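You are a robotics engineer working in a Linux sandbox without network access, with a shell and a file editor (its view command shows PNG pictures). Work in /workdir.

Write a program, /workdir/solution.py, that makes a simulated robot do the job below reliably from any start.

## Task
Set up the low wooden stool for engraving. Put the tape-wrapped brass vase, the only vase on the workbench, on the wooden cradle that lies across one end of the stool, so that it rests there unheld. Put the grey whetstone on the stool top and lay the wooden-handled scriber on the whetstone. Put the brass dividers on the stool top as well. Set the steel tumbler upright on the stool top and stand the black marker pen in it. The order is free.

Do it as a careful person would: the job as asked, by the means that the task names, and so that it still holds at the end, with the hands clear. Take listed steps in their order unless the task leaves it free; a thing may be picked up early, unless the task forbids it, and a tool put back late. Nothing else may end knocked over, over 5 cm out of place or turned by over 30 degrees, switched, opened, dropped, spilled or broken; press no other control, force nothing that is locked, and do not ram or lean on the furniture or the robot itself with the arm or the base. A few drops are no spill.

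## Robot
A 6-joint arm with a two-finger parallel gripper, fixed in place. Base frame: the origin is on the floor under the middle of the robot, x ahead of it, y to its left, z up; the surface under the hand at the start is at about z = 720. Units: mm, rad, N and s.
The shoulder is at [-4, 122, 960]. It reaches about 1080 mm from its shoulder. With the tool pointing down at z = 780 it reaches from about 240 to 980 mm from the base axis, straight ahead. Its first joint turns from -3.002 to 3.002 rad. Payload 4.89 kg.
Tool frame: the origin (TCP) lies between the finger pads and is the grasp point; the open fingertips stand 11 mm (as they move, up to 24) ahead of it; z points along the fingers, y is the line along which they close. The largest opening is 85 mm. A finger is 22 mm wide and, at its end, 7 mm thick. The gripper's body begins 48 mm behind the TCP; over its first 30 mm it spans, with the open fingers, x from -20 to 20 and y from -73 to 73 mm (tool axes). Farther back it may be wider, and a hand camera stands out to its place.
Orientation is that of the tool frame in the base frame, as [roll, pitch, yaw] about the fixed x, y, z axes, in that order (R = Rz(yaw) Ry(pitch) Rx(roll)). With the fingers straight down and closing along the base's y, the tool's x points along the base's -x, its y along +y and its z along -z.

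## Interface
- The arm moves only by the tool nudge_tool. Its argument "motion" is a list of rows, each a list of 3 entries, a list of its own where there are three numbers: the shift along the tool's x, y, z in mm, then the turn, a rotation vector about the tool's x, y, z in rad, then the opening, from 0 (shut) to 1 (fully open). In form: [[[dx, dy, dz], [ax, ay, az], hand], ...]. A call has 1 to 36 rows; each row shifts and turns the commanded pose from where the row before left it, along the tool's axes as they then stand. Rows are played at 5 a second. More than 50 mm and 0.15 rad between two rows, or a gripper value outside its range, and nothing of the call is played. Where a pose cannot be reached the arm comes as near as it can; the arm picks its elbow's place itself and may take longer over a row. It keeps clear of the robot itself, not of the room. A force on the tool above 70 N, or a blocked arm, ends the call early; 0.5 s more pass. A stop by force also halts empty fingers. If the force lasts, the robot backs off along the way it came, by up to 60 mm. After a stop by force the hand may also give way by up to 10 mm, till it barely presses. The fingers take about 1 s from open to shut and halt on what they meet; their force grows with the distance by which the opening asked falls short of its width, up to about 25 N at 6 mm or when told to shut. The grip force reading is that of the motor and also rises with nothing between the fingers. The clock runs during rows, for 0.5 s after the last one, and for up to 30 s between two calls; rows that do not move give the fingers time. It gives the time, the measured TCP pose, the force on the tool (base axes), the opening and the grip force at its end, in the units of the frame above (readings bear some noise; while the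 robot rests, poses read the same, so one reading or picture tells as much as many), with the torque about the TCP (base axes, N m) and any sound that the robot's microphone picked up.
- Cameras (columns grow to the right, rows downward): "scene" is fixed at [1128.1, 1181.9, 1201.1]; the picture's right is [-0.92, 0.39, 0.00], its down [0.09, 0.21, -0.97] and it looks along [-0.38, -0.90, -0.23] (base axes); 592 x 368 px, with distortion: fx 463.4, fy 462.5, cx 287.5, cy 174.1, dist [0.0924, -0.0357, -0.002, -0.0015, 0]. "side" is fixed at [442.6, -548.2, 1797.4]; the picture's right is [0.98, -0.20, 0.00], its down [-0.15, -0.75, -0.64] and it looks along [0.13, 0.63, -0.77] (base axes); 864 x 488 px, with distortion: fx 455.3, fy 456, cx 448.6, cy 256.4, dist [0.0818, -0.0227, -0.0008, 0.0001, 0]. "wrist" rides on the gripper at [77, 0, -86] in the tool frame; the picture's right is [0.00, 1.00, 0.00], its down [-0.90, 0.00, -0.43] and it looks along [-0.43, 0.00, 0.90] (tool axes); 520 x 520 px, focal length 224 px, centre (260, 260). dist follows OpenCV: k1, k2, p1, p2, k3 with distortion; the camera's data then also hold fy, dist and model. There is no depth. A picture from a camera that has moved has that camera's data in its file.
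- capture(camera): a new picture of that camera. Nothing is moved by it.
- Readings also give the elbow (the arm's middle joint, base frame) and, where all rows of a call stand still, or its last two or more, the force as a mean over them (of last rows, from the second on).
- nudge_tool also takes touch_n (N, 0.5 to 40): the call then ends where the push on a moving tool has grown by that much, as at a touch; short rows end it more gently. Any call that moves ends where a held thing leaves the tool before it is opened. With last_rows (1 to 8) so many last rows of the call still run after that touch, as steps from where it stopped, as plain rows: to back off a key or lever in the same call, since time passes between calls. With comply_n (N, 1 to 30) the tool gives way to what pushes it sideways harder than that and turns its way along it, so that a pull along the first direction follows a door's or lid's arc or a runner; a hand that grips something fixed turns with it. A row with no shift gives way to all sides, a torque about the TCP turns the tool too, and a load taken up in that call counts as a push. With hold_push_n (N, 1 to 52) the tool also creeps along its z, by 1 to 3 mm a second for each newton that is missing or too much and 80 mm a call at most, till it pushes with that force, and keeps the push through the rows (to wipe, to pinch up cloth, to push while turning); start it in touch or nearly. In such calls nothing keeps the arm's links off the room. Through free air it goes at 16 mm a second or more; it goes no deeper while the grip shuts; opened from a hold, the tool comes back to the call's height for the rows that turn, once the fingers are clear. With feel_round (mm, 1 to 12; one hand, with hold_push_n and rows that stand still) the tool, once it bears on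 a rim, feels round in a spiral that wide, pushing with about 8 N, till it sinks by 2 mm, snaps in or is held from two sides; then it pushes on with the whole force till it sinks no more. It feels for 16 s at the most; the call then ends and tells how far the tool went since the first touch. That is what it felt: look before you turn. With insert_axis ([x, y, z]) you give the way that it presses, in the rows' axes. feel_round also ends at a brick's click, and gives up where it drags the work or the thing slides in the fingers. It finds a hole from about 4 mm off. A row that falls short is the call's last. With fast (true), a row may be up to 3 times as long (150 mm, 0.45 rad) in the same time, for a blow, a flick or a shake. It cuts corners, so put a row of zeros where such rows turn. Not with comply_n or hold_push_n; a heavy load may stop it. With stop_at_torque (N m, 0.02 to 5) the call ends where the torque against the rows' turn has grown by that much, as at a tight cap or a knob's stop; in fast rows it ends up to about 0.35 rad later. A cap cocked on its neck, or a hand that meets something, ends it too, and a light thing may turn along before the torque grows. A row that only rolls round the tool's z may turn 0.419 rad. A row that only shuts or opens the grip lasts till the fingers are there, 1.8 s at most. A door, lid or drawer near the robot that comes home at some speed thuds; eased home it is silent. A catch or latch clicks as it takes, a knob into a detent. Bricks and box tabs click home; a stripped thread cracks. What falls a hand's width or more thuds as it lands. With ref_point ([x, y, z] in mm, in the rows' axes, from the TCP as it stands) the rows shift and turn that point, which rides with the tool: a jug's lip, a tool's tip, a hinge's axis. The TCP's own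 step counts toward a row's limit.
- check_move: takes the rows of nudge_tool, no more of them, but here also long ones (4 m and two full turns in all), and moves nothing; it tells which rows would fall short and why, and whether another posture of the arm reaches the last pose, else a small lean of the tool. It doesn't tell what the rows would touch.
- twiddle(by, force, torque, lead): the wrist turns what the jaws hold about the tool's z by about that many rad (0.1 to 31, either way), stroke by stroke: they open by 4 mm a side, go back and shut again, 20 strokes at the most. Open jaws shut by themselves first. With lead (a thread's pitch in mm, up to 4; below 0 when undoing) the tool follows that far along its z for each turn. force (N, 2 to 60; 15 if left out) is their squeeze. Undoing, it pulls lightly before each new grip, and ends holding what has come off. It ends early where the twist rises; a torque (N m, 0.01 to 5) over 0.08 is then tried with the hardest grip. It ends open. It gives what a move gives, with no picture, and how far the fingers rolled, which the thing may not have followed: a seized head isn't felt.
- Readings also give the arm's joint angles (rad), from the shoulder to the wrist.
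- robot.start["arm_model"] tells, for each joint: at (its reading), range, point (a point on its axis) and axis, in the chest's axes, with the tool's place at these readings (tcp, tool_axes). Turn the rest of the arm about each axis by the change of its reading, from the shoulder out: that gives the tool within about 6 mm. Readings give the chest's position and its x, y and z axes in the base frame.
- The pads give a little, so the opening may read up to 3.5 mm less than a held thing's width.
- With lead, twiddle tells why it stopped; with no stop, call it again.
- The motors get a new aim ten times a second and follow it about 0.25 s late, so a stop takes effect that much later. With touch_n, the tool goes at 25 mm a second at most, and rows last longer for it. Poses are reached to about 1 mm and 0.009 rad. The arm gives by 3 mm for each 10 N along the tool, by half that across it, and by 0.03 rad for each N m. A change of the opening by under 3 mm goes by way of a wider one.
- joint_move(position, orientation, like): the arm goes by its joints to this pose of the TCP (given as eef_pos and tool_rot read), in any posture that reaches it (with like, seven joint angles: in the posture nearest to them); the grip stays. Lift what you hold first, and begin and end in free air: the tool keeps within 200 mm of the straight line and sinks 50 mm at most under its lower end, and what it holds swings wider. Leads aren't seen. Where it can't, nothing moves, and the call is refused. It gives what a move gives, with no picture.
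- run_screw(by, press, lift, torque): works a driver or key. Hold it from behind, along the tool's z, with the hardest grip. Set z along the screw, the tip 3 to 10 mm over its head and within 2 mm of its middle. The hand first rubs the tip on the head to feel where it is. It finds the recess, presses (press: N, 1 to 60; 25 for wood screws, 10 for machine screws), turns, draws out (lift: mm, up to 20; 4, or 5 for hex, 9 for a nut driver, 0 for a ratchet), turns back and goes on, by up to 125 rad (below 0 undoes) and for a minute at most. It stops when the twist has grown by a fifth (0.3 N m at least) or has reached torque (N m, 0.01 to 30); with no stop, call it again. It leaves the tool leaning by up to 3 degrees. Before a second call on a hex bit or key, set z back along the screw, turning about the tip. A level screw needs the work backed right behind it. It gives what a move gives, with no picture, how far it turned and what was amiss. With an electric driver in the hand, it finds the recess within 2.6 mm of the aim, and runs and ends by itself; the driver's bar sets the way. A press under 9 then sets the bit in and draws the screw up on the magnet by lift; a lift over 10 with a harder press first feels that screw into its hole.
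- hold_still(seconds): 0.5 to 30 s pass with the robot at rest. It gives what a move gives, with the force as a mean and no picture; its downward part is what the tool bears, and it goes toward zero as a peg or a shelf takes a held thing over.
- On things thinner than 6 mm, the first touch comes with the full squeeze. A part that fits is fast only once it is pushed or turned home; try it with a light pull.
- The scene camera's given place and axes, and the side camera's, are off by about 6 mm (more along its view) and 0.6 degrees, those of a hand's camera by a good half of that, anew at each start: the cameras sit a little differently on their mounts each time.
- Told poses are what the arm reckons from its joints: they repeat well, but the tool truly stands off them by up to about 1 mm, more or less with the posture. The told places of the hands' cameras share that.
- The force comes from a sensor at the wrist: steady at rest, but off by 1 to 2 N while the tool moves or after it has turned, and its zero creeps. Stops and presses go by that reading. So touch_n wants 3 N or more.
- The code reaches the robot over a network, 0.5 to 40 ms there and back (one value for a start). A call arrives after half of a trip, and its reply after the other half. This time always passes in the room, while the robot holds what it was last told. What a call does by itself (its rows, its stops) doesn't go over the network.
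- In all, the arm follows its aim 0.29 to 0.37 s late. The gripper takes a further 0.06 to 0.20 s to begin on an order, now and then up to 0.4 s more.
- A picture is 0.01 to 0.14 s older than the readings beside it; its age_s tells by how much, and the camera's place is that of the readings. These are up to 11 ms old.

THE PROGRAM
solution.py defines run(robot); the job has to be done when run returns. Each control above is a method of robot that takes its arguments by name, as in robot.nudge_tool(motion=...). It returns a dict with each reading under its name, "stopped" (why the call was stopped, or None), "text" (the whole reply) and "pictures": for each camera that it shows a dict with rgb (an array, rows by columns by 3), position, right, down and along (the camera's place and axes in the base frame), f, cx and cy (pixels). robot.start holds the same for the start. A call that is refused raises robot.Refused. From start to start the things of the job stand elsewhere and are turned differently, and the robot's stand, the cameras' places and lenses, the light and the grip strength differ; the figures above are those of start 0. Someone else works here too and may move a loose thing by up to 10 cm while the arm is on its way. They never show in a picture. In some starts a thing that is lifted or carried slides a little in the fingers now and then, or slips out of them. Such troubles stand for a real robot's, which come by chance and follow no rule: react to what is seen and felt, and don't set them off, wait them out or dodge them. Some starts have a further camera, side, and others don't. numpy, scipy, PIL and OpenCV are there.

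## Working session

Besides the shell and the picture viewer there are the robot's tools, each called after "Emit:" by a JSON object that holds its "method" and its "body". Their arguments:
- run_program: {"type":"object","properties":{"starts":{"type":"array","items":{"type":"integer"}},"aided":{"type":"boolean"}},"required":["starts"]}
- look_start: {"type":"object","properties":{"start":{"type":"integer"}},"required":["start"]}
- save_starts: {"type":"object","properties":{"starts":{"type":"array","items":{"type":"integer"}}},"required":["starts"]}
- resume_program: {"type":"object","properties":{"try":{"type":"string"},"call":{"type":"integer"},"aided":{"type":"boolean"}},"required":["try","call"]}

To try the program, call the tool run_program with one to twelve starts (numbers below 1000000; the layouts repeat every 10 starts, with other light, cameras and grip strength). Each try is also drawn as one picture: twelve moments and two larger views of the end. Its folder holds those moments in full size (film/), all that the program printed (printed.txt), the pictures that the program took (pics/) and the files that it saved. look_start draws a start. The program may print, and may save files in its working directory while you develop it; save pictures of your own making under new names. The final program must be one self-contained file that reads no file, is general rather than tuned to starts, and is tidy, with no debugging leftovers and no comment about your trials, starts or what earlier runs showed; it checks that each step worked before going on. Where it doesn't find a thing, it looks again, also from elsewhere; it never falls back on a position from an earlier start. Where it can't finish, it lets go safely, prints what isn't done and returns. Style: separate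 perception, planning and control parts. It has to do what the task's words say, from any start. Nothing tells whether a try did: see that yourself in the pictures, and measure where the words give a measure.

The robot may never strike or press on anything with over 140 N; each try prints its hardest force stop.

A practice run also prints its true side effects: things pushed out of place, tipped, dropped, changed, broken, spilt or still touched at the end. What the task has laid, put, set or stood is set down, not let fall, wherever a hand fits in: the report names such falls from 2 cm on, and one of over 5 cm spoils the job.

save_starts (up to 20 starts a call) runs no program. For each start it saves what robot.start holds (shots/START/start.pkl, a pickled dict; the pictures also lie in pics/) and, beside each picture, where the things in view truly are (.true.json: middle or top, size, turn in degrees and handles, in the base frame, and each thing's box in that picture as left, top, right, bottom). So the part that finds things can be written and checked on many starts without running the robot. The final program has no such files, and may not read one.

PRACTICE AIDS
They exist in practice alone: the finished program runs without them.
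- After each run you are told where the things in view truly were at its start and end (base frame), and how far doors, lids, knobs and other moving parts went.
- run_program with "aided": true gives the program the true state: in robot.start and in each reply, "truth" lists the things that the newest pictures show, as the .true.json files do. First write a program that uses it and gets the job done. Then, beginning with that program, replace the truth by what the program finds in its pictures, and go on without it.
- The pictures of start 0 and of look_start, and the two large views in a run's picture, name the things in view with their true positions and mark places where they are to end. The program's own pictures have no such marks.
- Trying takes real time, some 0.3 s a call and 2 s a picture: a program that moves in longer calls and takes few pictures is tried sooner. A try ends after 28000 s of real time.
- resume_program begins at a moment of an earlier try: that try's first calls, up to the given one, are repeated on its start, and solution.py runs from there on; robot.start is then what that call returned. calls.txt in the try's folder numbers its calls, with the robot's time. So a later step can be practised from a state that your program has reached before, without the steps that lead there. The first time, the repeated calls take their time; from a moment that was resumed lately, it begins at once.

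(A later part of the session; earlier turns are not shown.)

Emit:
{"method": "run_program", "body": {"starts": [7,1,0,2], "aided": true}}

```text
start 7: the program ran to its end; ended at 69 s after 34 calls; force stops 0; side effects: none; picture: runs/014_start7/film.png
truly, at the start (base frame, mm): tape-wrapped brass vase middle [315.0, 84.0, 856.0], turned 90.0 degrees; wooden vase cradle middle [949.0, 207.0, 994.0], turned 90.0 degrees; whetstone middle [337.0, 325.0, 732.0], turned 65.0 degrees; stool top top [710.0, 196.0, 975.0], turned 90.0 degrees; engraving scriber middle [803.0, 262.0, 980.0], turned -170.0 degrees; brass dividers middle [289.0, 210.0, 724.0], turned -171.0 degrees; steel tumbler middle [615.0, 662.0, 781.0], turned -149.0 degrees; marker pen middle [369.0, 473.0, 728.0], turned -180.0 degrees
truly, at the end (base frame, mm): tape-wrapped brass vase middle [926.0, 205.0, 1149.0], turned -26.0 degrees; wooden vase cradle middle [949.0, 207.0, 994.0], turned 90.0 degrees; whetstone middle [337.0, 325.0, 732.0], turned 65.0 degrees; stool top top [710.0, 196.0, 975.0], turned 90.0 degrees; engraving scriber middle [803.0, 262.0, 980.0], turned -170.0 degrees; brass dividers middle [289.0, 210.0, 724.0], turned -171.0 degrees; steel tumbler middle [764.0, 180.0, 1036.0], turned 171.0 degrees; marker pen middle [369.0, 473.0, 728.0], turned -180.0 degrees; low work stool middle [781.0, 196.0, 853.0], turned 90.0 degrees; grey cord middle [890.0, 108.0, 993.0]; sliding cradle bar middle [978.0, 205.0, 994.0], slid to 0.0 (shut 0.0, open 35.0); fluted vase crown middle [728.0, -101.0, 758.0], turned 100.0 degrees; fluted vase crown middle [812.0, -177.0, 792.0], turned 105.0 degrees
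truly, parts that move: dividers leg turns from 0 (shut) to 70 (open) degrees: 0 at the start, 0 to 0 on the way, 0 at the end; sliding cradle bar slides from 0 (shut) to 35 (open) mm: -0 at the start, -0 to -0 on the way, 0 at the end; foot end cradle nut turns from 0 (shut) to 10080 (open) degrees: 0 at the start, 0 to 0 on the way, 0 at the end
----- vase
 grasp vase 0 [-0.9  0.3 -0. ] [-0.3  0.8  2.   1.2  1.5  0. ] 1.4
  shut 14.9 [293.0, 91.8, 792.9] F [-1.5, 0.4, 4.8] w 32.5 25.7 
      vase shut [315.0, 84.0, 856.0] 90.0 0 in hand [ 63.1  -0.1 -23.3]
  up 16.8 [294.4, 91.5, 840.6] F [0.1, 0.1, -6.4] w 36.8 23.9 
      vase up [317.0, 84.0, 884.0] 94.0 4 in hand [ 43.5   0.6 -23.6]
solution.py:703: UserWarning: Gimbal lock detected. Setting third angle to zero since it is not possible to uniquely determine all angles.
  self.cross(next(legs))
  cross 1.7 [-0.  0. -0. -0.  0. -0.] 36.4
  over 27.8 [946.2, 219.0, 1131.1] F [-5.9, 0.6, -4.9] w 36.4 24.4 
      vase over [928.0, 204.0, 1174.0] -26.0 5 in hand [ 42.9  -0.4 -23.6]
  touch 30.7 [945.7, 220.7, 1103.6] F [-0.3, 0.0, -5.1] w 33.2 25.8 stopped in row 4: the force on the tool changed by as much a
   planned [ 945.8  220.2 1086.4]
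      vase down [926.0, 205.0, 1149.0] -26.0 0 in hand [ 45.4  -0.9 -25.3]
  open 32.4 [945.7, 220.8, 1104.6] F [0.1, 0.1, 0.0] w 66.1 0.0 
      vase after [926.0, 205.0, 1149.0] -26.0 0 in hand 
----- tumbler
 grasp tumbler 0 [ 0.7  0.6 -0.3] [ 0.7  1.   1.3  0.5 -1.6  0. ] 1.8
  shut 51.2 [616.4, 662.6, 760.3] F [-0.2, -0.3, 0.4] w 67.9 39.2 
      tumbler shut [615.0, 662.0, 781.0] -149.0 0 in hand [19.6 -0.4 -6.8]
  up 53.1 [616.4, 663.0, 811.4] F [0.2, -0.4, -1.2] w 67.9 39.0 
      tumbler up [615.0, 663.0, 832.0] -149.0 0 in hand [19.6 -0.9 -6.4]
  over 60.5 [764.8, 179.7, 1059.6] F [-2.1, 0.6, -0.8] w 67.9 38.9 
      tumbler over [764.0, 180.0, 1081.0] 171.0 0 in hand [20.5 -0.3 -6.3]
  touch 65.2 [765.7, 179.6, 1014.8] F [0.0, 0.5, 0.3] w 67.9 38.5 stopped in row 13: the force on the tool changed by as much 
   planned [ 765.5  179.6 1015.3]
      tumbler down [765.0, 180.0, 1036.0] 171.0 0 in hand [20.2 -0.4 -6.3]
  open 66.9 [765.7, 179.7, 1014.9] F [-0.5, 0.3, -0.1] w 84.7 0.1 
      tumbler after [764.0, 180.0, 1036.0] 171.0 0 in hand

start 1: the program ran to its end; ended at 32 s after 18 calls; force stops 0; side effects: tumbler tipped; picture: runs/014_start1/film.png
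truly, at the start (base frame, mm): tape-wrapped brass vase middle [417.0, 120.0, 856.0], turned -22.0 degrees; wooden vase cradle middle [949.0, 207.0, 994.0], turned 90.0 degrees; whetstone middle [402.0, 364.0, 732.0], turned -94.0 degrees; stool top top [710.0, 196.0, 975.0], turned 90.0 degrees; engraving scriber middle [803.0, 262.0, 980.0], turned -170.0 degrees; brass dividers middle [276.0, 237.0, 724.0], turned 3.0 degrees; steel tumbler middle [543.0, 864.0, 781.0], turned -93.0 degrees; marker pen middle [369.0, 473.0, 728.0], turned -180.0 degrees
truly, at the end (base frame, mm): tape-wrapped brass vase middle [417.0, 120.0, 856.0], turned -22.0 degrees; wooden vase cradle middle [949.0, 207.0, 994.0], turned 90.0 degrees; whetstone middle [402.0, 364.0, 732.0], turned -94.0 degrees; stool top top [710.0, 196.0, 975.0], turned 90.0 degrees; engraving scriber middle [803.0, 262.0, 980.0], turned -170.0 degrees; brass dividers middle [276.0, 237.0, 724.0], turned 3.0 degrees; steel tumbler middle [509.0, 799.0, 757.0], turned -40.0 degrees; marker pen middle [369.0, 473.0, 728.0], turned -180.0 degrees; kitchen scale tare button middle [484.0, 1215.0, 739.0], slid to -0.0 (shut 0.0, open 2.0)
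truly, parts that move: kitchen scale tare button slides from 0 (shut) to 2 (open) mm: -0 at the start, -0 to -0 on the way, -0 at the end
----- vase
 grasp vase 0 [-0.5  0.9 -0. ] [-0.4  0.8  2.   1.2  1.   0. ] 1.2
SETBACK no clear way for the arm st axes: [[1.0, 0.0, 0.0], [0.0, 1.0, 0.0], [0.0, 0.0, 1.0]]
  at 1.2 [173.2, 347.6, 1309.1] F [0.2, -0.2, 0.5] w 85.1 0.1 
      vase after [417.0, 120.0, 856.0] -22.0 0 in hand 
----- tumbler
 grasp tumbler 0 [ 0.5  0.8 -0.3] [ 0.9  1.3  0.7  0.1 -1.4 -0. ] 1.0
solution.py:703: UserWarning: Gimbal lock detected. Setting third angle to zero since it is not possible to uniquely determine all angles.
  self.cross(next(legs))
  cross 1.7 [-0.  0. -0.  0.  0.  0.] 85.1
  shut 23.8 [544.7, 864.8, 760.5] F [0.5, 0.2, -0.4] w 66.9 33.0 
      tumbler shut [545.0, 863.0, 782.0] -94.0 0 in hand [20.4  1.2 -7. ]
  up 25.7 [544.8, 865.4, 810.3] F [0.5, 0.2, -1.8] w 67.6 33.8 
      tumbler up [545.0, 863.0, 819.0] -94.0 1 in hand [ 7.9  1.4 -4.2]
SETBACK a move was stopped: stopped in row 8: the held thing left the tool; the commanded pose is now the measured one ng left the tool; the commanded pose is now the measured one
  at 28.3 [545.7, 864.9, 949.4] F [0.4, 0.2, 0.0] w 0.0 19.6 stopped in row 8: the held thing left the tool; the commande
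      tumbler after [509.0, 799.0, 757.0] -40.0 86 in hand

start 0: the program ran to its end; ended at 70 s after 34 calls; force stops 0; side effects: none; picture: runs/014_start0/film.png
truly, at the start (base frame, mm): tape-wrapped brass vase middle [374.0, -169.0, 856.0], turned -136.0 degrees; wooden vase cradle middle [999.0, 157.0, 994.0], turned 90.0 degrees; whetstone middle [404.0, 274.0, 732.0], turned 59.0 degrees; stool top top [760.0, 146.0, 975.0], turned 90.0 degrees; engraving scriber middle [853.0, 212.0, 980.0], turned -170.0 degrees; brass dividers middle [401.0, 104.0, 724.0], turned -16.0 degrees; steel tumbler middle [772.0, 630.0, 781.0], turned -57.0 degrees; marker pen middle [419.0, 423.0, 728.0], turned -180.0 degrees
truly, at the end (base frame, mm): tape-wrapped brass vase middle [977.0, 156.0, 1149.0], turned 94.0 degrees; wooden vase cradle middle [999.0, 157.0, 994.0], turned 90.0 degrees; whetstone middle [404.0, 274.0, 732.0], turned 59.0 degrees; stool top top [760.0, 146.0, 975.0], turned 90.0 degrees; engraving scriber middle [853.0, 212.0, 980.0], turned -170.0 degrees; brass dividers middle [401.0, 104.0, 724.0], turned -16.0 degrees; steel tumbler middle [814.0, 131.0, 1036.0], turned -97.0 degrees; marker pen middle [419.0, 423.0, 728.0], turned -180.0 degrees; low work stool middle [830.0, 146.0, 853.0], turned 90.0 degrees; grey cord middle [940.0, 58.0, 993.0]; sliding cradle bar middle [1028.0, 155.0, 994.0], slid to 0.0 (shut 0.0, open 35.0); foot end cradle nut middle [1047.0, 63.0, 994.0], turned to 0.0 degrees (shut 0.0, open 10080.0); neck end cradle nut middle [1048.0, 246.0, 994.0], turned to 0.0 degrees (shut 0.0, open 10080.0); fluted vase crown middle [778.0, -151.0, 758.0], turned 100.0 degrees
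truly, parts that move: dividers leg turns from 0 (shut) to 70 (open) degrees: 0 at the start, 0 to 0 on the way, 0 at the end; foot end cradle nut turns from 0 (shut) to 10080 (open) degrees: 0 at the start, 0 to 0 on the way, 0 at the end; sliding cradle bar slides from 0 (shut) to 35 (open) mm: -0 at the start, -0 to -0 on the way, 0 at the end; neck end cradle nut turns from 0 (shut) to 10080 (open) degrees: 0 at the start, 0 to 0 on the way, 0 at the end; long silver key turns from -40 (shut) to 40 (open) degrees: 0 at the start, 0 to 0 on the way, 0 at the end; cycle key turns from -40 (shut) to 40 (open) degrees: 0 at the start, 0 to 0 on the way, 0 at the end; tiny key turns from -40 (shut) to 40 (open) degrees: -0 at the start, -0 to -0 on the way, -0 at the end; long brass key turns from -40 (shut) to 40 (open) degrees: 0 at the start, 0 to 0 on the way, 0 at the end
----- vase
 grasp vase 0 [-0.9  0.3 -0. ] [-0.7  0.9  1.6  1.   1.9  0. ] 0.5
  shut 15.4 [352.0, -161.8, 792.2] F [-2.0, 0.9, 2.0] w 32.4 14.3 
      vase shut [374.0, -169.0, 856.0] -136.0 0 in hand [ 63.8   1.  -23.2]
  up 17.3 [352.8, -162.3, 842.4] F [0.0, -0.5, -6.0] w 26.4 13.6 
      vase up [378.0, -171.0, 900.0] -136.0 1 in hand [ 57.7   0.7 -26.4]
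solution.py:703: UserWarning: Gimbal lock detected. Setting third angle to zero since it is not possible to uniquely determine all angles.
  self.cross(next(legs))
  cross 1.7 [0. 0. 0. 0. 0. 0.] 26.4
  over 28.7 [998.5, 166.9, 1131.1] F [1.4, -2.7, 0.4] w 26.4 13.6 
      vase over [976.0, 154.0, 1189.0] 94.0 1 in hand [ 57.8   0.3 -26.1]
  touch 32.5 [997.6, 167.9, 1092.7] F [0.1, 0.0, -4.5] w 26.4 13.6 stopped in row 9: the force on the tool changed by as much a
   planned [ 997.7  167.2 1085.7]
      vase down [975.0, 155.0, 1150.0] 94.0 1 in hand [ 57.3   0.2 -26.1]
  open 34.4 [997.0, 166.8, 1093.2] F [0.2, -0.1, 0.1] w 66.4 0.0 
      vase after [977.0, 156.0, 1149.0] 94.0 0 in hand 
----- tumbler
 grasp tumbler 0 [ 0.8  0.5 -0.3] [ 0.6  1.2  0.9  0.2 -1.6  0. ] 1.3
  shut 52.1 [773.7, 631.0, 760.8] F [-0.6, 0.3, -0.5] w 68.0 24.5 
      tumbler shut [772.0, 630.0, 781.0] -57.0 0 in hand [19.   0.1 -7.2]
  up 54.0 [773.6, 630.8, 810.5] F [0.0, 0.1, -1.7] w 68.0 25.1 
      tumbler up [772.0, 630.0, 831.0] -57.0 0 in hand [19.3 -0.  -7.1]
  over 61.2 [814.3, 129.7, 1060.6] F [-0.4, -1.0, -1.5] w 68.0 24.8 
      tumbler over [813.0, 130.0, 1081.0] -97.0 0 in hand [19.4 -0.1 -6.6]
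  touch 65.9 [815.7, 130.0, 1015.6] F [0.4, -0.1, -0.2] w 68.0 24.6 stopped in row 14: the force on the tool changed by as much 
   planned [ 815.9  129.7 1015.8]
      tumbler down [814.0, 130.0, 1036.0] -97.0 0 in hand [19.3  0.3 -6.9]
  open 68.0 [815.7, 130.0, 1015.6] F [-0.1, 0.1, -0.1] w 85.2 0.0 
      tumbler after [814.0, 131.0, 1036.0] -97.0 0 in hand

start 2: the program ran to its end; ended at 65 s after 35 calls; force stops 0; side effects: none; picture: runs/014_start2/film.png
truly, at the start (base frame, mm): tape-wrapped brass vase middle [377.0, 13.0, 856.0], turned 61.0 degrees; wooden vase cradle middle [807.0, 606.0, 994.0], turned 135.0 degrees; whetstone middle [110.0, 445.0, 732.0], turned 95.0 degrees; stool top top [646.0, 428.0, 975.0], turned 135.0 degrees; engraving scriber middle [666.0, 541.0, 980.0], turned -125.0 degrees; brass dividers middle [413.0, 232.0, 726.0], turned 100.0 degrees; steel tumbler middle [80.0, 709.0, 781.0], turned 118.0 degrees; marker pen middle [209.0, 383.0, 728.0], turned -135.0 degrees
truly, at the end (base frame, mm): tape-wrapped brass vase middle [792.0, 589.0, 1149.0], turned -83.0 degrees; wooden vase cradle middle [807.0, 606.0, 994.0], turned 135.0 degrees; whetstone middle [110.0, 445.0, 732.0], turned 95.0 degrees; stool top top [646.0, 428.0, 975.0], turned 135.0 degrees; engraving scriber middle [666.0, 541.0, 980.0], turned -125.0 degrees; brass dividers middle [413.0, 232.0, 726.0], turned 100.0 degrees; steel tumbler middle [695.0, 454.0, 1036.0], turned 61.0 degrees; marker pen middle [209.0, 383.0, 728.0], turned -135.0 degrees; low work stool middle [696.0, 478.0, 853.0], turned 135.0 degrees; grey cord middle [836.0, 494.0, 993.0]; sliding cradle bar middle [829.0, 624.0, 994.0], slid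 to 0.0 (shut 0.0, open 35.0); fluted vase crown middle [869.0, 231.0, 758.0], turned 145.0 degrees; dividers leg middle [423.0, 199.0, 725.0], turned to 0.0 degrees (shut 0.0, open 70.0)
truly, parts that move: dividers leg turns from 0 (shut) to 70 (open) degrees: 0 at the start, 0 to 0 on the way, 0 at the end; sliding cradle bar slides from 0 (shut) to 35 (open) mm: -0 at the start, -0 to -0 on the way, 0 at the end; kitchen scale tare button slides from 0 (shut) to 2 (open) mm: -0 at the start, -0 to -0 on the way, -0 at the end
----- vase
 grasp vase 0 [-1.  -0.2 -0. ] [-0.2  0.9  1.8  1.1  1.9  0. ] 1.1
  shut 11.6 [354.3, 8.8, 793.1] F [-2.2, -0.7, 5.0] w 31.9 17.6 
      vase shut [377.0, 13.0, 856.0] 61.0 0 in hand [ 62.8   0.2 -23.4]
  up 13.4 [355.5, 9.2, 841.3] F [-0.2, 0.1, -5.6] w 27.6 17.7 
      vase up [382.0, 14.0, 901.0] 61.0 2 in hand [ 59.7   0.1 -26.9]
solution.py:703: UserWarning: Gimbal lock detected. Setting third angle to zero since it is not possible to uniquely determine all angles.
  self.cross(next(legs))
  cross 1.7 [0. 0. 0. 0. 0. 0.] 39.1
  over 26.2 [810.5, 606.1, 1132.5] F [2.7, 1.8, -8.4] w 39.1 15.6 
      vase over [792.0, 589.0, 1175.0] -83.0 1 in hand [ 42.5  -0.9 -25.2]
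  touch 28.7 [808.9, 606.2, 1105.6] F [0.2, 0.4, -5.7] w 37.6 15.7 stopped in row 3: the force on the tool changed by as much a
   planned [ 809.8  606.2 1086.6]
      vase down [792.0, 589.0, 1150.0] -83.0 0 in hand [ 44.2   0.3 -24.4]
  open 30.3 [808.9, 606.3, 1106.5] F [0.4, 0.0, -0.4] w 66.5 0.0 
      vase after [792.0, 589.0, 1149.0] -83.0 0 in hand 
----- tumbler
 grasp tumbler 0 [ 0.2  1.  -0.3] [ 1.3  0.8  1.9  0.8 -1.5 -0. ] 1.3
  shut 46.4 [80.6, 711.2, 761.8] F [0.4, -0.8, 0.1] w 68.4 29.6 
      tumbler shut [80.0, 709.0, 781.0] 118.0 0 in hand [17.9 -0.2 -7.2]
  up 48.2 [80.5, 710.7, 811.4] F [0.3, -0.5, -1.0] w 68.4 29.6 
      tumbler up [80.0, 709.0, 831.0] 118.0 0 in hand [18.4 -0.2 -6.8]
  over 57.7 [697.6, 455.7, 1063.4] F [1.2, -0.4, -2.3] w 68.4 29.1 
      tumbler over [695.0, 454.0, 1082.0] 61.0 0 in hand [17.2  0.4 -7.8]
  touch 62.0 [697.5, 455.5, 1017.5] F [0.0, -0.5, 0.6] w 68.4 29.9 stopped in row 12: the force on the tool changed by as much 
   planned [ 697.6  455.6 1016.8]
      tumbler down [695.0, 454.0, 1036.0] 61.0 0 in hand [17.1  0.3 -7.7]
  open 63.6 [697.5, 455.5, 1017.5] F [0.2, -0.5, 0.3] w 85.2 0.0 
      tumbler after [695.0, 454.0, 1036.0] 61.0 0 in hand
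```

```bash
cd /workdir; ls; ls src dev runs; wc -l src/*.py dev/*.py; cat src/a_model.py
```

```text
dev
pics
runs
shots
solution.py
src
start0
tmp
dev:
base0.py
cal0.py
cam.py
chk.py
dbg1.py
ex1.py
ex2.py
ex3.py
ex4.py
ex5.py
ex6.py
ex7.py
ex8.py
feas.py
feas2.py
hand.py
mont.py
prof.py
prof2.py
stand.py
summ.py
t1.py
t2.py

runs:
002_start0
003_start0
004_start2
005_start0
006_start0
007_start4
008_start4
009_start4
010_start4
011_start0
011_start1
012_start1
012_start7
013_start7
014_start0
014_start1
014_start2
014_start7

src:
a_model.py
c_plan.py
c_task.py
d_control.py
  169 src/a_model.py
  268 src/c_plan.py
  201 src/c_task.py
  111 src/d_control.py
   80 dev/base0.py
   56 dev/cal0.py
    8 dev/cam.py
   18 dev/chk.py
    8 dev/dbg1.py
   30 dev/ex1.py
   25 dev/ex2.py
   14 dev/ex3.py
  107 dev/ex4.py
   78 dev/ex5.py
   73 dev/ex6.py
   77 dev/ex7.py
   25 dev/ex8.py
   34 dev/feas.py
   20 dev/feas2.py
   18 dev/hand.py
   14 dev/mont.py
   21 dev/prof.py
   18 dev/prof2.py
   16 dev/stand.py
   10 dev/summ.py
   14 dev/t1.py
   12 dev/t2.py
 1525 total
"""Set up the engraver's stool: vase on the cradle; whetstone, scriber, dividers, tumbler and pen on the top.

Parts: shapes and frames, perception, planning, control, and the job itself.
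Units are mm, rad, N and s. Poses are 4 x 4 matrices in the robot's base frame.
"""
import itertools
from dataclasses import dataclass, field, replace

import cv2
import numpy as np
from scipy.optimize import least_squares
from scipy.spatial.transform import Rotation, Slerp

# ======================================================================================
# Frames and shapes
# ======================================================================================

UP = np.array([0.0, 0.0, 1.0])


def unit(v):
    return v / np.maximum(np.linalg.norm(v, axis=-1, keepdims=True), 1e-9)


def wrap(angle):
    return (angle + np.pi) % (2 * np.pi) - np.pi


def shift(x=0.0, y=0.0, z=0.0):
    pose = np.eye(4)
    pose[:3, 3] = x, y, z
    return pose


def turn(axis, angle):
    """Rotation about 'x', 'y' or 'z'; an array of angles gives a stack of poses."""
    i, j = {"x": (1, 2), "y": (2, 0), "z": (0, 1)}[axis]
    pose = np.tile(np.eye(4), np.shape(angle) + (1, 1))
    pose[..., i, i] = pose[..., j, j] = np.cos(angle)
    pose[..., j, i] = np.sin(angle)
    pose[..., i, j] = -np.sin(angle)
    return pose


def twist(vector):
    """Pose from a shift and a rotation vector."""
    pose = shift(*vector[:3])
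    pose[:3, :3] = Rotation.from_rotvec(vector[3:]).as_matrix()
    return pose


def inverse(pose):
    return np.linalg.inv(pose)


def apply(pose, points):
    """Points (n, 3) carried by one pose, or by each of a stack of poses."""
    return points @ np.swapaxes(pose[..., :3, :3], -1, -2) + pose[..., None, :3, 3]


def heading(pose):
    return np.arctan2(pose[..., 1, 0], pose[..., 0, 0])


def distance(a, b):
    return float(np.linalg.norm(a[:3, 3] - b[:3, 3]))


def angle_between(a, b):
    return float(np.arccos(np.clip(unit(a) @ unit(b), -1, 1)))


def levelled(poses, up):
    """The poses, each turned about its origin by the least that makes its own vector `up` vertical."""
    now = poses[..., :3, :3] @ up
    axis = np.cross(now, UP)
    angle = np.arctan2(np.linalg.norm(axis, axis=-1), now[..., 2])
    result = poses.copy()
    result[..., :3, :3] = Rotation.from_rotvec(unit(axis) * angle[..., None]).as_matrix() @ poses[..., :3, :3]
    return result


class Box:
    def __init__(self, x, y, z):
        self.low, self.high = np.array([x, y, z], float).T

    def distance(self, points):
        excess = np.maximum(self.low - points, points - self.high)
        return np.linalg.norm(np.maximum(excess, 0), axis=-1) + np.minimum(excess.max(-1), 0)

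    def corners(self):
        return np.array(list(itertools.product(*zip(self.low, self.high))))

    def hull(self):
        counts = np.ceil((self.high - self.low) / 30).astype(int) + 1
        return np.array(list(itertools.product(*map(np.linspace, self.low, self.high, counts))))


class Lathe:
    """A body of revolution about z, from (height, radius) pairs; a hollow one is only its wall."""

    def __init__(self, profile, hollow=False):
        self.height, self.radii = np.array(profile, float).T
        self.hollow = hollow

    def radius(self, height):
        return np.interp(height, self.height, self.radii)

    def distance(self, points):
        r, h = np.hypot(points[..., 0], points[..., 1]), points[..., 2]
        outline = [(self.height[0], 0.0), *zip(self.height, self.radii)]
        if not self.hollow:
            outline.append((self.height[-1], 0.0))
        nearest = np.full(r.shape, np.inf)
        for (h0, r0), (h1, r1) in zip(outline, outline[1:]):
            t = np.clip(((h - h0) * (h1 - h0) + (r - r0) * (r1 - r0)) / ((h1 - h0) ** 2 + (r1 - r0) ** 2), 0, 1)
            nearest = np.minimum(nearest, np.hypot(h - h0 - t * (h1 - h0), r - r0 - t * (r1 - r0)))
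        inside = (h > self.height[0]) & (h < self.height[-1]) & (r < self.radius(h)) & (not self.hollow)
        return np.where(inside, -nearest, nearest)

    def rings(self, heights, count):
        angle = np.arange(count) * 2 * np.pi / count
        r = self.radius(heights)[:, None]
        return np.stack(np.broadcast_arrays(r * np.cos(angle), r * np.sin(angle), heights[:, None]), -1)

    def hull(self):
        return self.rings(np.linspace(self.height[0], self.height[-1], 7), 10).reshape(-1, 3)


BENCH_HEIGHT = 720.0        # nominal; measured during the survey
STOOL_HEIGHT = 255.0
STOOL_HALF = (225.0, 116.5)
RAIL_HEIGHT = 38.0
CRADLE_SEAT = (152.0, 9.0)  # where on the stool the search for the gap between the rails begins

VASE = Lathe([(0, 55), (7, 55), (15, 45), (28, 30), (42, 20), (60, 14), (82, 14), (100, 15), (112, 22), (130, 38),
              (155, 52), (185, 59.5), (205, 56), (228, 42), (238, 30), (250, 22), (260, 17.5), (273, 17.5)])
TUMBLER = Lathe([(0, 31.5), (122, 41.2)])
TUMBLER_WALL = Lathe([(0, 29.5), (122, 39.2)], hollow=True)
TUMBLER_FLOOR = 7.0
PEN_HALF, PEN_RADIUS = 53.5, 7.5

# Stool: origin amid its top, x towards the cradle. Cradle: origin amid the gap, level with the rails' tops.
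# Vase and tumbler: origin amid the foot. The rest: origin in the middle, x along it, to its point or cap.
SHAPES = {
    "stool": Box((-225, 225), (-116.5, 116.5), (-STOOL_HEIGHT, 0)),
    "cradle": Box((-62, 62), (-138, 138), (-RAIL_HEIGHT, 0)),
    "vase": VASE,
    "tumbler": TUMBLER,
    "whetstone": Box((-49, 49), (-26, 26), (-12.5, 12.5)),
    "scriber": Box((-64, 64), (-6.5, 6.5), (-6, 6)),
    "dividers": Box((-108, 108), (-13, 13), (-4, 4)),
    "pen": Box((-PEN_HALF, PEN_HALF), (-PEN_RADIUS, PEN_RADIUS), (-PEN_RADIUS, PEN_RADIUS)),
}
REST_HEIGHT = {"vase": 0.0, "tumbler": 0.0, "whetstone": 12.5, "scriber": 6.0, "dividers": 4.0, "pen": PEN_RADIUS}


@dataclass
class World:
    """What is known of the bench: its height, the things' poses, and clutter as (shape, pose) pairs."""
    bench: float = BENCH_HEIGHT
    poses: dict = field(default_factory=dict)
    clutter: list = field(default_factory=list)


class Setback(Exception):
    """A step did not work out; it may be tried again."""
```

```bash
cd /workdir; cat src/c_plan.py
```

```text
# ======================================================================================
# Planning
# ======================================================================================

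SHOULDER = np.array([60.0, 0.0, 960.0])
UPPER_ARM, FOREARM, WRIST_SIDE, WRIST_AHEAD, WRIST_TO_TCP = 425.0, 392.0, 134.0, 100.0, 242.0
JOINT_LOW = np.array([-2.8, -1.3, 0.3, -1.05, 0.2, -2.95])  # the swing's limits hold for its size
JOINT_HIGH = np.array([2.8, 1.8, 2.72, 4.6, 2.88, 2.95])
FLANGE = turn("x", -np.pi / 2) @ turn("z", np.pi)
FINGERS_DOWN = turn("y", np.pi)
FULL_OPENING = 85.0
OWN_MARGIN = 28.0  # the arm keeps this far from itself and its stand
STAND = [(Box((-130, 157), (-220, 128), (0, 797)), np.eye(4)),
         (Lathe([(797, 76), (900, 62), (1030, 62)]), shift(*SHOULDER[:2])),
         (Lathe([(797, 30), (2000, 30)]), shift(-95, -172))]


def arm_frames(joints):
    """Poses of shoulder, elbow, the two wrist joints and the tool, for joint angles (..., 6)."""
    pan, lift, bend, pitch, swing, roll = np.moveaxis(joints, -1, 0)
    shoulder = shift(*SHOULDER) @ turn("z", pan) @ turn("y", lift)
    elbow = shoulder @ shift(z=UPPER_ARM) @ turn("y", bend)
    wrist = elbow @ shift(z=FOREARM) @ turn("y", -pitch)
    knuckle = wrist @ shift(WRIST_AHEAD, WRIST_SIDE) @ turn("x", -swing)
    return shoulder, elbow, wrist, knuckle, knuckle @ FLANGE @ turn("z", roll) @ shift(z=WRIST_TO_TCP)


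def solve_joints(tools, flipped):
    """Joint angles for tool poses, elbow up, and whether each is in reach.

    The unflipped wrist suits a hand that points down; the flipped one holds a level hand low over the bench.
    """
    centre = tools[..., :3, 3] - WRIST_TO_TCP * tools[..., :3, 2] - SHOULDER
    span = np.maximum(np.hypot(centre[..., 0], centre[..., 1]), WRIST_SIDE)
    pan = wrap(np.arctan2(centre[..., 1], centre[..., 0]) - np.arcsin(WRIST_SIDE / span))
    local = turn("z", -pan) @ tools
    swing = np.arccos(np.clip(local[..., 1, 2], -1, 1))
    slope = np.arctan2(-local[..., 0, 2], -local[..., 2, 2]) + np.pi * flipped
    side = -1 if flipped else 1
    out = np.sqrt(span ** 2 - WRIST_SIDE ** 2) - WRIST_AHEAD * np.cos(slope)
    rise = centre[..., 2] + WRIST_AHEAD * np.sin(slope)
    bend = np.arccos(np.clip((out ** 2 + rise ** 2 - UPPER_ARM ** 2 - FOREARM ** 2) / (2 * UPPER_ARM * FOREARM), -1, 1))
    lift = np.arctan2(out, rise) - np.arctan2(FOREARM * np.sin(bend), UPPER_ARM + FOREARM * np.cos(bend))
    pitch = wrap(lift + bend - slope - 1.8) + 1.8
    roll = heading(inverse(turn("y", slope) @ turn("x", -side * swing) @ FLANGE) @ local)
    joints = np.stack([pan, lift, bend, pitch, swing, roll], -1)
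    reached = (span > WRIST_SIDE + 25) & ((joints > JOINT_LOW) & (joints < JOINT_HIGH)).all(-1)
    return joints * (1, 1, 1, 1, side, 1), reached


def balls(start, end, radius, count):
    """A link as a row of spheres (x, y, z, radius)."""
    return np.c_[np.linspace(start, end, count), np.full(count, radius)]


def fingertip_reach(opening):
    """How far the fingertips stand ahead of the TCP."""
    return np.sqrt(57.15 ** 2 - (opening / 2 - 6) ** 2) - 33.15


def finger_balls(opening):
    tip, side = fingertip_reach(opening), opening / 2
    parts = []
    for x, y in itertools.product((-1, 1), repeat=2):
        parts += [balls((7 * x, (side + 4) * y, tip - 4), (7 * x, (side + 7) * y, tip - 38), 4.5, 5),
                  balls((8 * x, (side + 23) * y, tip - 49), (8 * x, (57 + 0.1 * side) * y, tip - 96), 9, 4)]
    return np.vstack(parts)


UPPER_ARM_BALLS = np.vstack([balls((0, 138, 0), (0, 138, UPPER_ARM), 56, 8), balls((0, 0, UPPER_ARM), (0, 70, UPPER_ARM), 60, 2)])
FOREARM_BALLS = balls((0, 7, 60), (0, 7, FOREARM), 44, 8)
WRIST_BALLS = np.vstack([balls((0, -20, 0), (0, 100, 0), 44, 4), balls((-20, WRIST_SIDE, 0), (70, WRIST_SIDE, 0), 44, 3)])
HAND_BALLS = np.vstack([balls((0, 0, -262), (0, 0, -135), 43, 5), balls((0, -22, -68), (0, 22, -68), 20, 3),
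                        balls((0, -24, -95), (0, 24, -95), 22, 3), balls((26, 0, -114), (-26, 0, -114), 14, 2),
                        balls((55, 0, -116), (66, 0, -110), 8, 2), balls((83, -7, -101), (83, 7, -101), 18, 2),
                        *(balls((-47, y, -114), (-47, y, -95), 11, 2) for y in (-8, 8))])


def carried(frames, spheres):
    """Spheres placed by a stack of frames: (poses, spheres, 4)."""
    centres = apply(frames, spheres[:, :3])
    return np.concatenate([centres, np.broadcast_to(spheres[:, 3:], centres.shape[:-1] + (1,))], -1)


def gap_to(solids, spheres, floor=-np.inf):
    """Least distance, for each pose, from its spheres to the solids and to a level floor."""
    gap = (spheres[..., 2] - spheres[..., 3]).min(-1) - floor
    for shape, pose in solids:
        gap = np.minimum(gap, (shape.distance(apply(inverse(pose), spheres[..., :3])) - spheres[..., 3]).min(-1))
    return gap


def gap_between(first, second):
    apart = np.linalg.norm(first[:, :, None, :3] - second[:, None, :, :3], axis=-1)
    return (apart - first[:, :, None, 3] - second[:, None, :, 3]).min((1, 2))


@dataclass
class Hold:
    """A thing in the hand: its pose in the tool frame, and whether it has to stay upright."""
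    name: str
    pose: np.ndarray
    upright: bool = False


@dataclass
class Space:
    """The room that the robot has, with a given wrist posture, opening and load."""
    world: World
    flipped: bool
    opening: float
    hold: Hold = None
    touching: tuple = None  # what fingers and load may meet; if given, they may meet the bench too

    def __post_init__(self):
        self.fingers = finger_balls(self.opening)
        if self.hold:
            hull = apply(self.hold.pose, SHAPES[self.hold.name].hull())
            self.fingers = np.vstack([self.fingers, np.c_[hull, np.zeros(len(hull))]])

    def solids(self, without=()):
        without = (*without, self.hold and self.hold.name)
        return [(SHAPES[n], p) for n, p in self.world.poses.items() if n not in without] + self.world.clutter

    def room(self, tools):
        """Clearance at each tool pose; far below zero where the pose is out of reach."""
        joints, reached = solve_joints(tools, self.flipped)
        room = np.full(len(tools), -1000.0)
        if reached.any():
            room[reached] = self.room_at(joints[reached])
        return room

    def room_at(self, joints):
        shoulder, elbow, wrist, _, tool = arm_frames(joints)
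        upper, fore = carried(shoulder, UPPER_ARM_BALLS), carried(elbow, FOREARM_BALLS)
        wrist, hand, fingers = carried(wrist, WRIST_BALLS), carried(tool, HAND_BALLS), carried(tool, self.fingers)
        outer = np.concatenate([wrist, hand, fingers], 1)
        own = np.min([gap_to(STAND, outer), gap_to(STAND[2:], upper), gap_between(outer, upper[:, :8]),
                      gap_between(outer[:, len(WRIST_BALLS) + 3:], fore) + 12], 0)
        body = gap_to(self.solids(), np.concatenate([upper, fore, wrist, hand], 1), self.world.bench)
        if self.touching is None:
            tips = gap_to(self.solids(), fingers, self.world.bench)
        else:
            tips = gap_to(self.solids(self.touching), fingers) + 4
        return np.min([4 * (own - OWN_MARGIN), body, tips], 0)


def straight(start, end, count=None):
    """Tool poses on the straight way from one pose to another."""
    rotations = Rotation.from_matrix([start[:3, :3], end[:3, :3]])
    count = count or 2 + int(max(distance(start, end) / 12, (rotations[0].inv() * rotations[1]).magnitude() / 0.04))
    poses = np.tile(np.eye(4), (count, 1, 1))
    poses[:, :3, :3] = Slerp([0, 1], rotations)(np.linspace(0, 1, count)).as_matrix()
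    poses[:, :3, 3] = np.linspace(start[:3, 3], end[:3, 3], count)
    return poses


def sweep(space, start, end):
    """Tool poses from start to end: all joints move evenly, or, with an upright load, the hand only yaws."""
    first, last = solve_joints(np.array([start, end]), space.flipped)[0]
    count = 3 + int(np.abs(last - first) @ (40, 35, 25, 20, 12, 12))
    poses = arm_frames(np.linspace(first, last, count))[-1]
    if space.hold and space.hold.upright:
        wrists = apply(poses, -WRIST_TO_TCP * UP[None])[:, 0]
        by_joints = np.unwrap(heading(poses @ inverse(start)))[-1]
        yaw = by_joints + wrap(heading(end @ inverse(start)) - by_joints)
        poses = turn("z", np.linspace(0, yaw, count)) @ straight(start, turn("z", -yaw) @ end, count)
        poses[:, :3, 3] = wrists + WRIST_TO_TCP * poses[:, :3, 2]
    return poses


def passable(space, poses, margin):
    """Whether a leg keeps the margin (or, near its ends, the room that they have) and no joint jumps."""
    joints, reached = solve_joints(poses, space.flipped)
    if not reached.all() or np.abs(np.diff(joints, axis=0)).max() > 0.35:
        return False
    first, last = space.room_at(joints[[0, -1]])
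    way = np.r_[0, np.cumsum(np.linalg.norm(np.diff(poses[:, :3, 3], axis=0), axis=1))]
    needed = np.minimum(margin, np.minimum(first + 0.1 * way, last + 0.1 * (way[-1] - way)) - 3)
    return all((space.room_at(joints[::stride]) >= needed[::stride]).all() for stride in (9, 1))


def route(space, start, goal, detours=100, margin=25.0):
    """Legs (stacks of tool poses) of a short clear way from start to goal, or None."""
    def raised(pose):
        options = [(0, pose)]
        for height in (40, 90, 150, 210, 270, 330, 400, 480):
            higher = shift(z=height) @ pose
            if not passable(space, straight(pose, higher), margin):
                break
            if space.room(higher[None])[0] >= margin:
                options.append((height, higher))
        return options

    def legs(tops, middle):
        return [leg for leg in (straight(start, tops[0]), *middle, straight(tops[1], goal))
                if not np.allclose(leg[0], leg[-1], atol=1e-3)]

    for direct in (sweep(space, start, goal), straight(start, goal))[:1 + (distance(start, goal) < 150)]:
        if passable(space, direct, margin):
            return [direct]
    pairs = sorted(itertools.product(raised(start), raised(goal)), 
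                   key=lambda pair: pair[0][0] + pair[1][0] + 3 * max(pair[0][1][2, 3], pair[1][1][2, 3]))
    for (_, first), (_, last) in pairs[1:]:
        middle = sweep(space, first, last)
        if passable(space, middle, margin):
            return legs((first, last), [middle])
    chance = np.random.default_rng(0)
    for attempt in range(detours):
        (_, first), (_, last) = pairs[chance.integers(len(pairs))]
        between = sweep(space, first, last)
        via = between[int(len(between) * chance.uniform(0.2, 0.8))].copy()
        via[:3, :3] = turn("z", chance.normal(0, 0.5))[:3, :3] @ via[:3, :3]
        via[:3, 3] += chance.normal((0, 0, 60), 50 + attempt)
        if space.room(via[None])[0] >= margin:
            middle = [sweep(space, first, via), sweep(space, via, last)]
            if all(passable(space, leg, margin) for leg in middle):
                return legs((first, last), middle)
    return None


@dataclass
class Crossing:
    """A move by the joints that swings the level hand through the wrist's straight position, into its other posture."""
    joints: np.ndarray


def crossings(flipped):
    """Joint angles (place, step, 6) along such swings, at places all round."""
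    pan, lift, bend = np.array(list(itertools.product(np.arange(-1.2, 1.3, 0.2), (-0.1, 0.15, 0.4), (1.0, 1.3, 1.6, 1.9)))).T
    swings = np.linspace(0.4, -0.4, 7) * (-1 if flipped else 1)
    columns = pan[:, None], lift[:, None], bend[:, None], (lift + bend - np.pi / 2)[:, None], swings, 0.0
    return np.stack(np.broadcast_arrays(*columns), -1)


def journey(space, start, goal, flipped, detours=100):
    """A clear way from start, in the space's wrist posture, to goal in the given one; or None."""
    if flipped == space.flipped:
        return route(space, start, goal, detours)
    beyond = replace(space, flipped=flipped)
    swings = crossings(space.flipped)
    ends = arm_frames(swings[:, [0, -1]])[-1]
    cost = travel(solve_joints(start, space.flipped)[0], swings[:, 0]) + travel(swings[:, -1], solve_joints(goal, flipped)[0])
    cost += 0.02 * ends[:, 0, 2, 3]
    clear = (k for k in np.argsort(cost) if space.room_at(swings[k]).min() > 45)
    for k in itertools.islice(clear, 6):
        before = route(space, start, ends[k, 0], detours // 3)
        after = None if before is None else route(beyond, ends[k, 1], goal, detours // 3)
        if after is not None:
            return [*before, Crossing(swings[k, -1]), *after]
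    return None


def travel(joints, others):
    """A cost for the way that the joints have to go."""
    return np.abs(joints - others) @ (6, 4, 4, 3, 3, 3)


def first_journey(space, start, ends):
    """The first of these (tool pose, flipped) ends that can be got to, by its index, and the way there."""
    for detours, count in ((0, 10), (100, 4)):
        for index, end in enumerate(ends[:count]):
            way = journey(space, start, *end, detours)
            if way is not None:
                return index, way
    raise Setback("no clear way for the arm")
```

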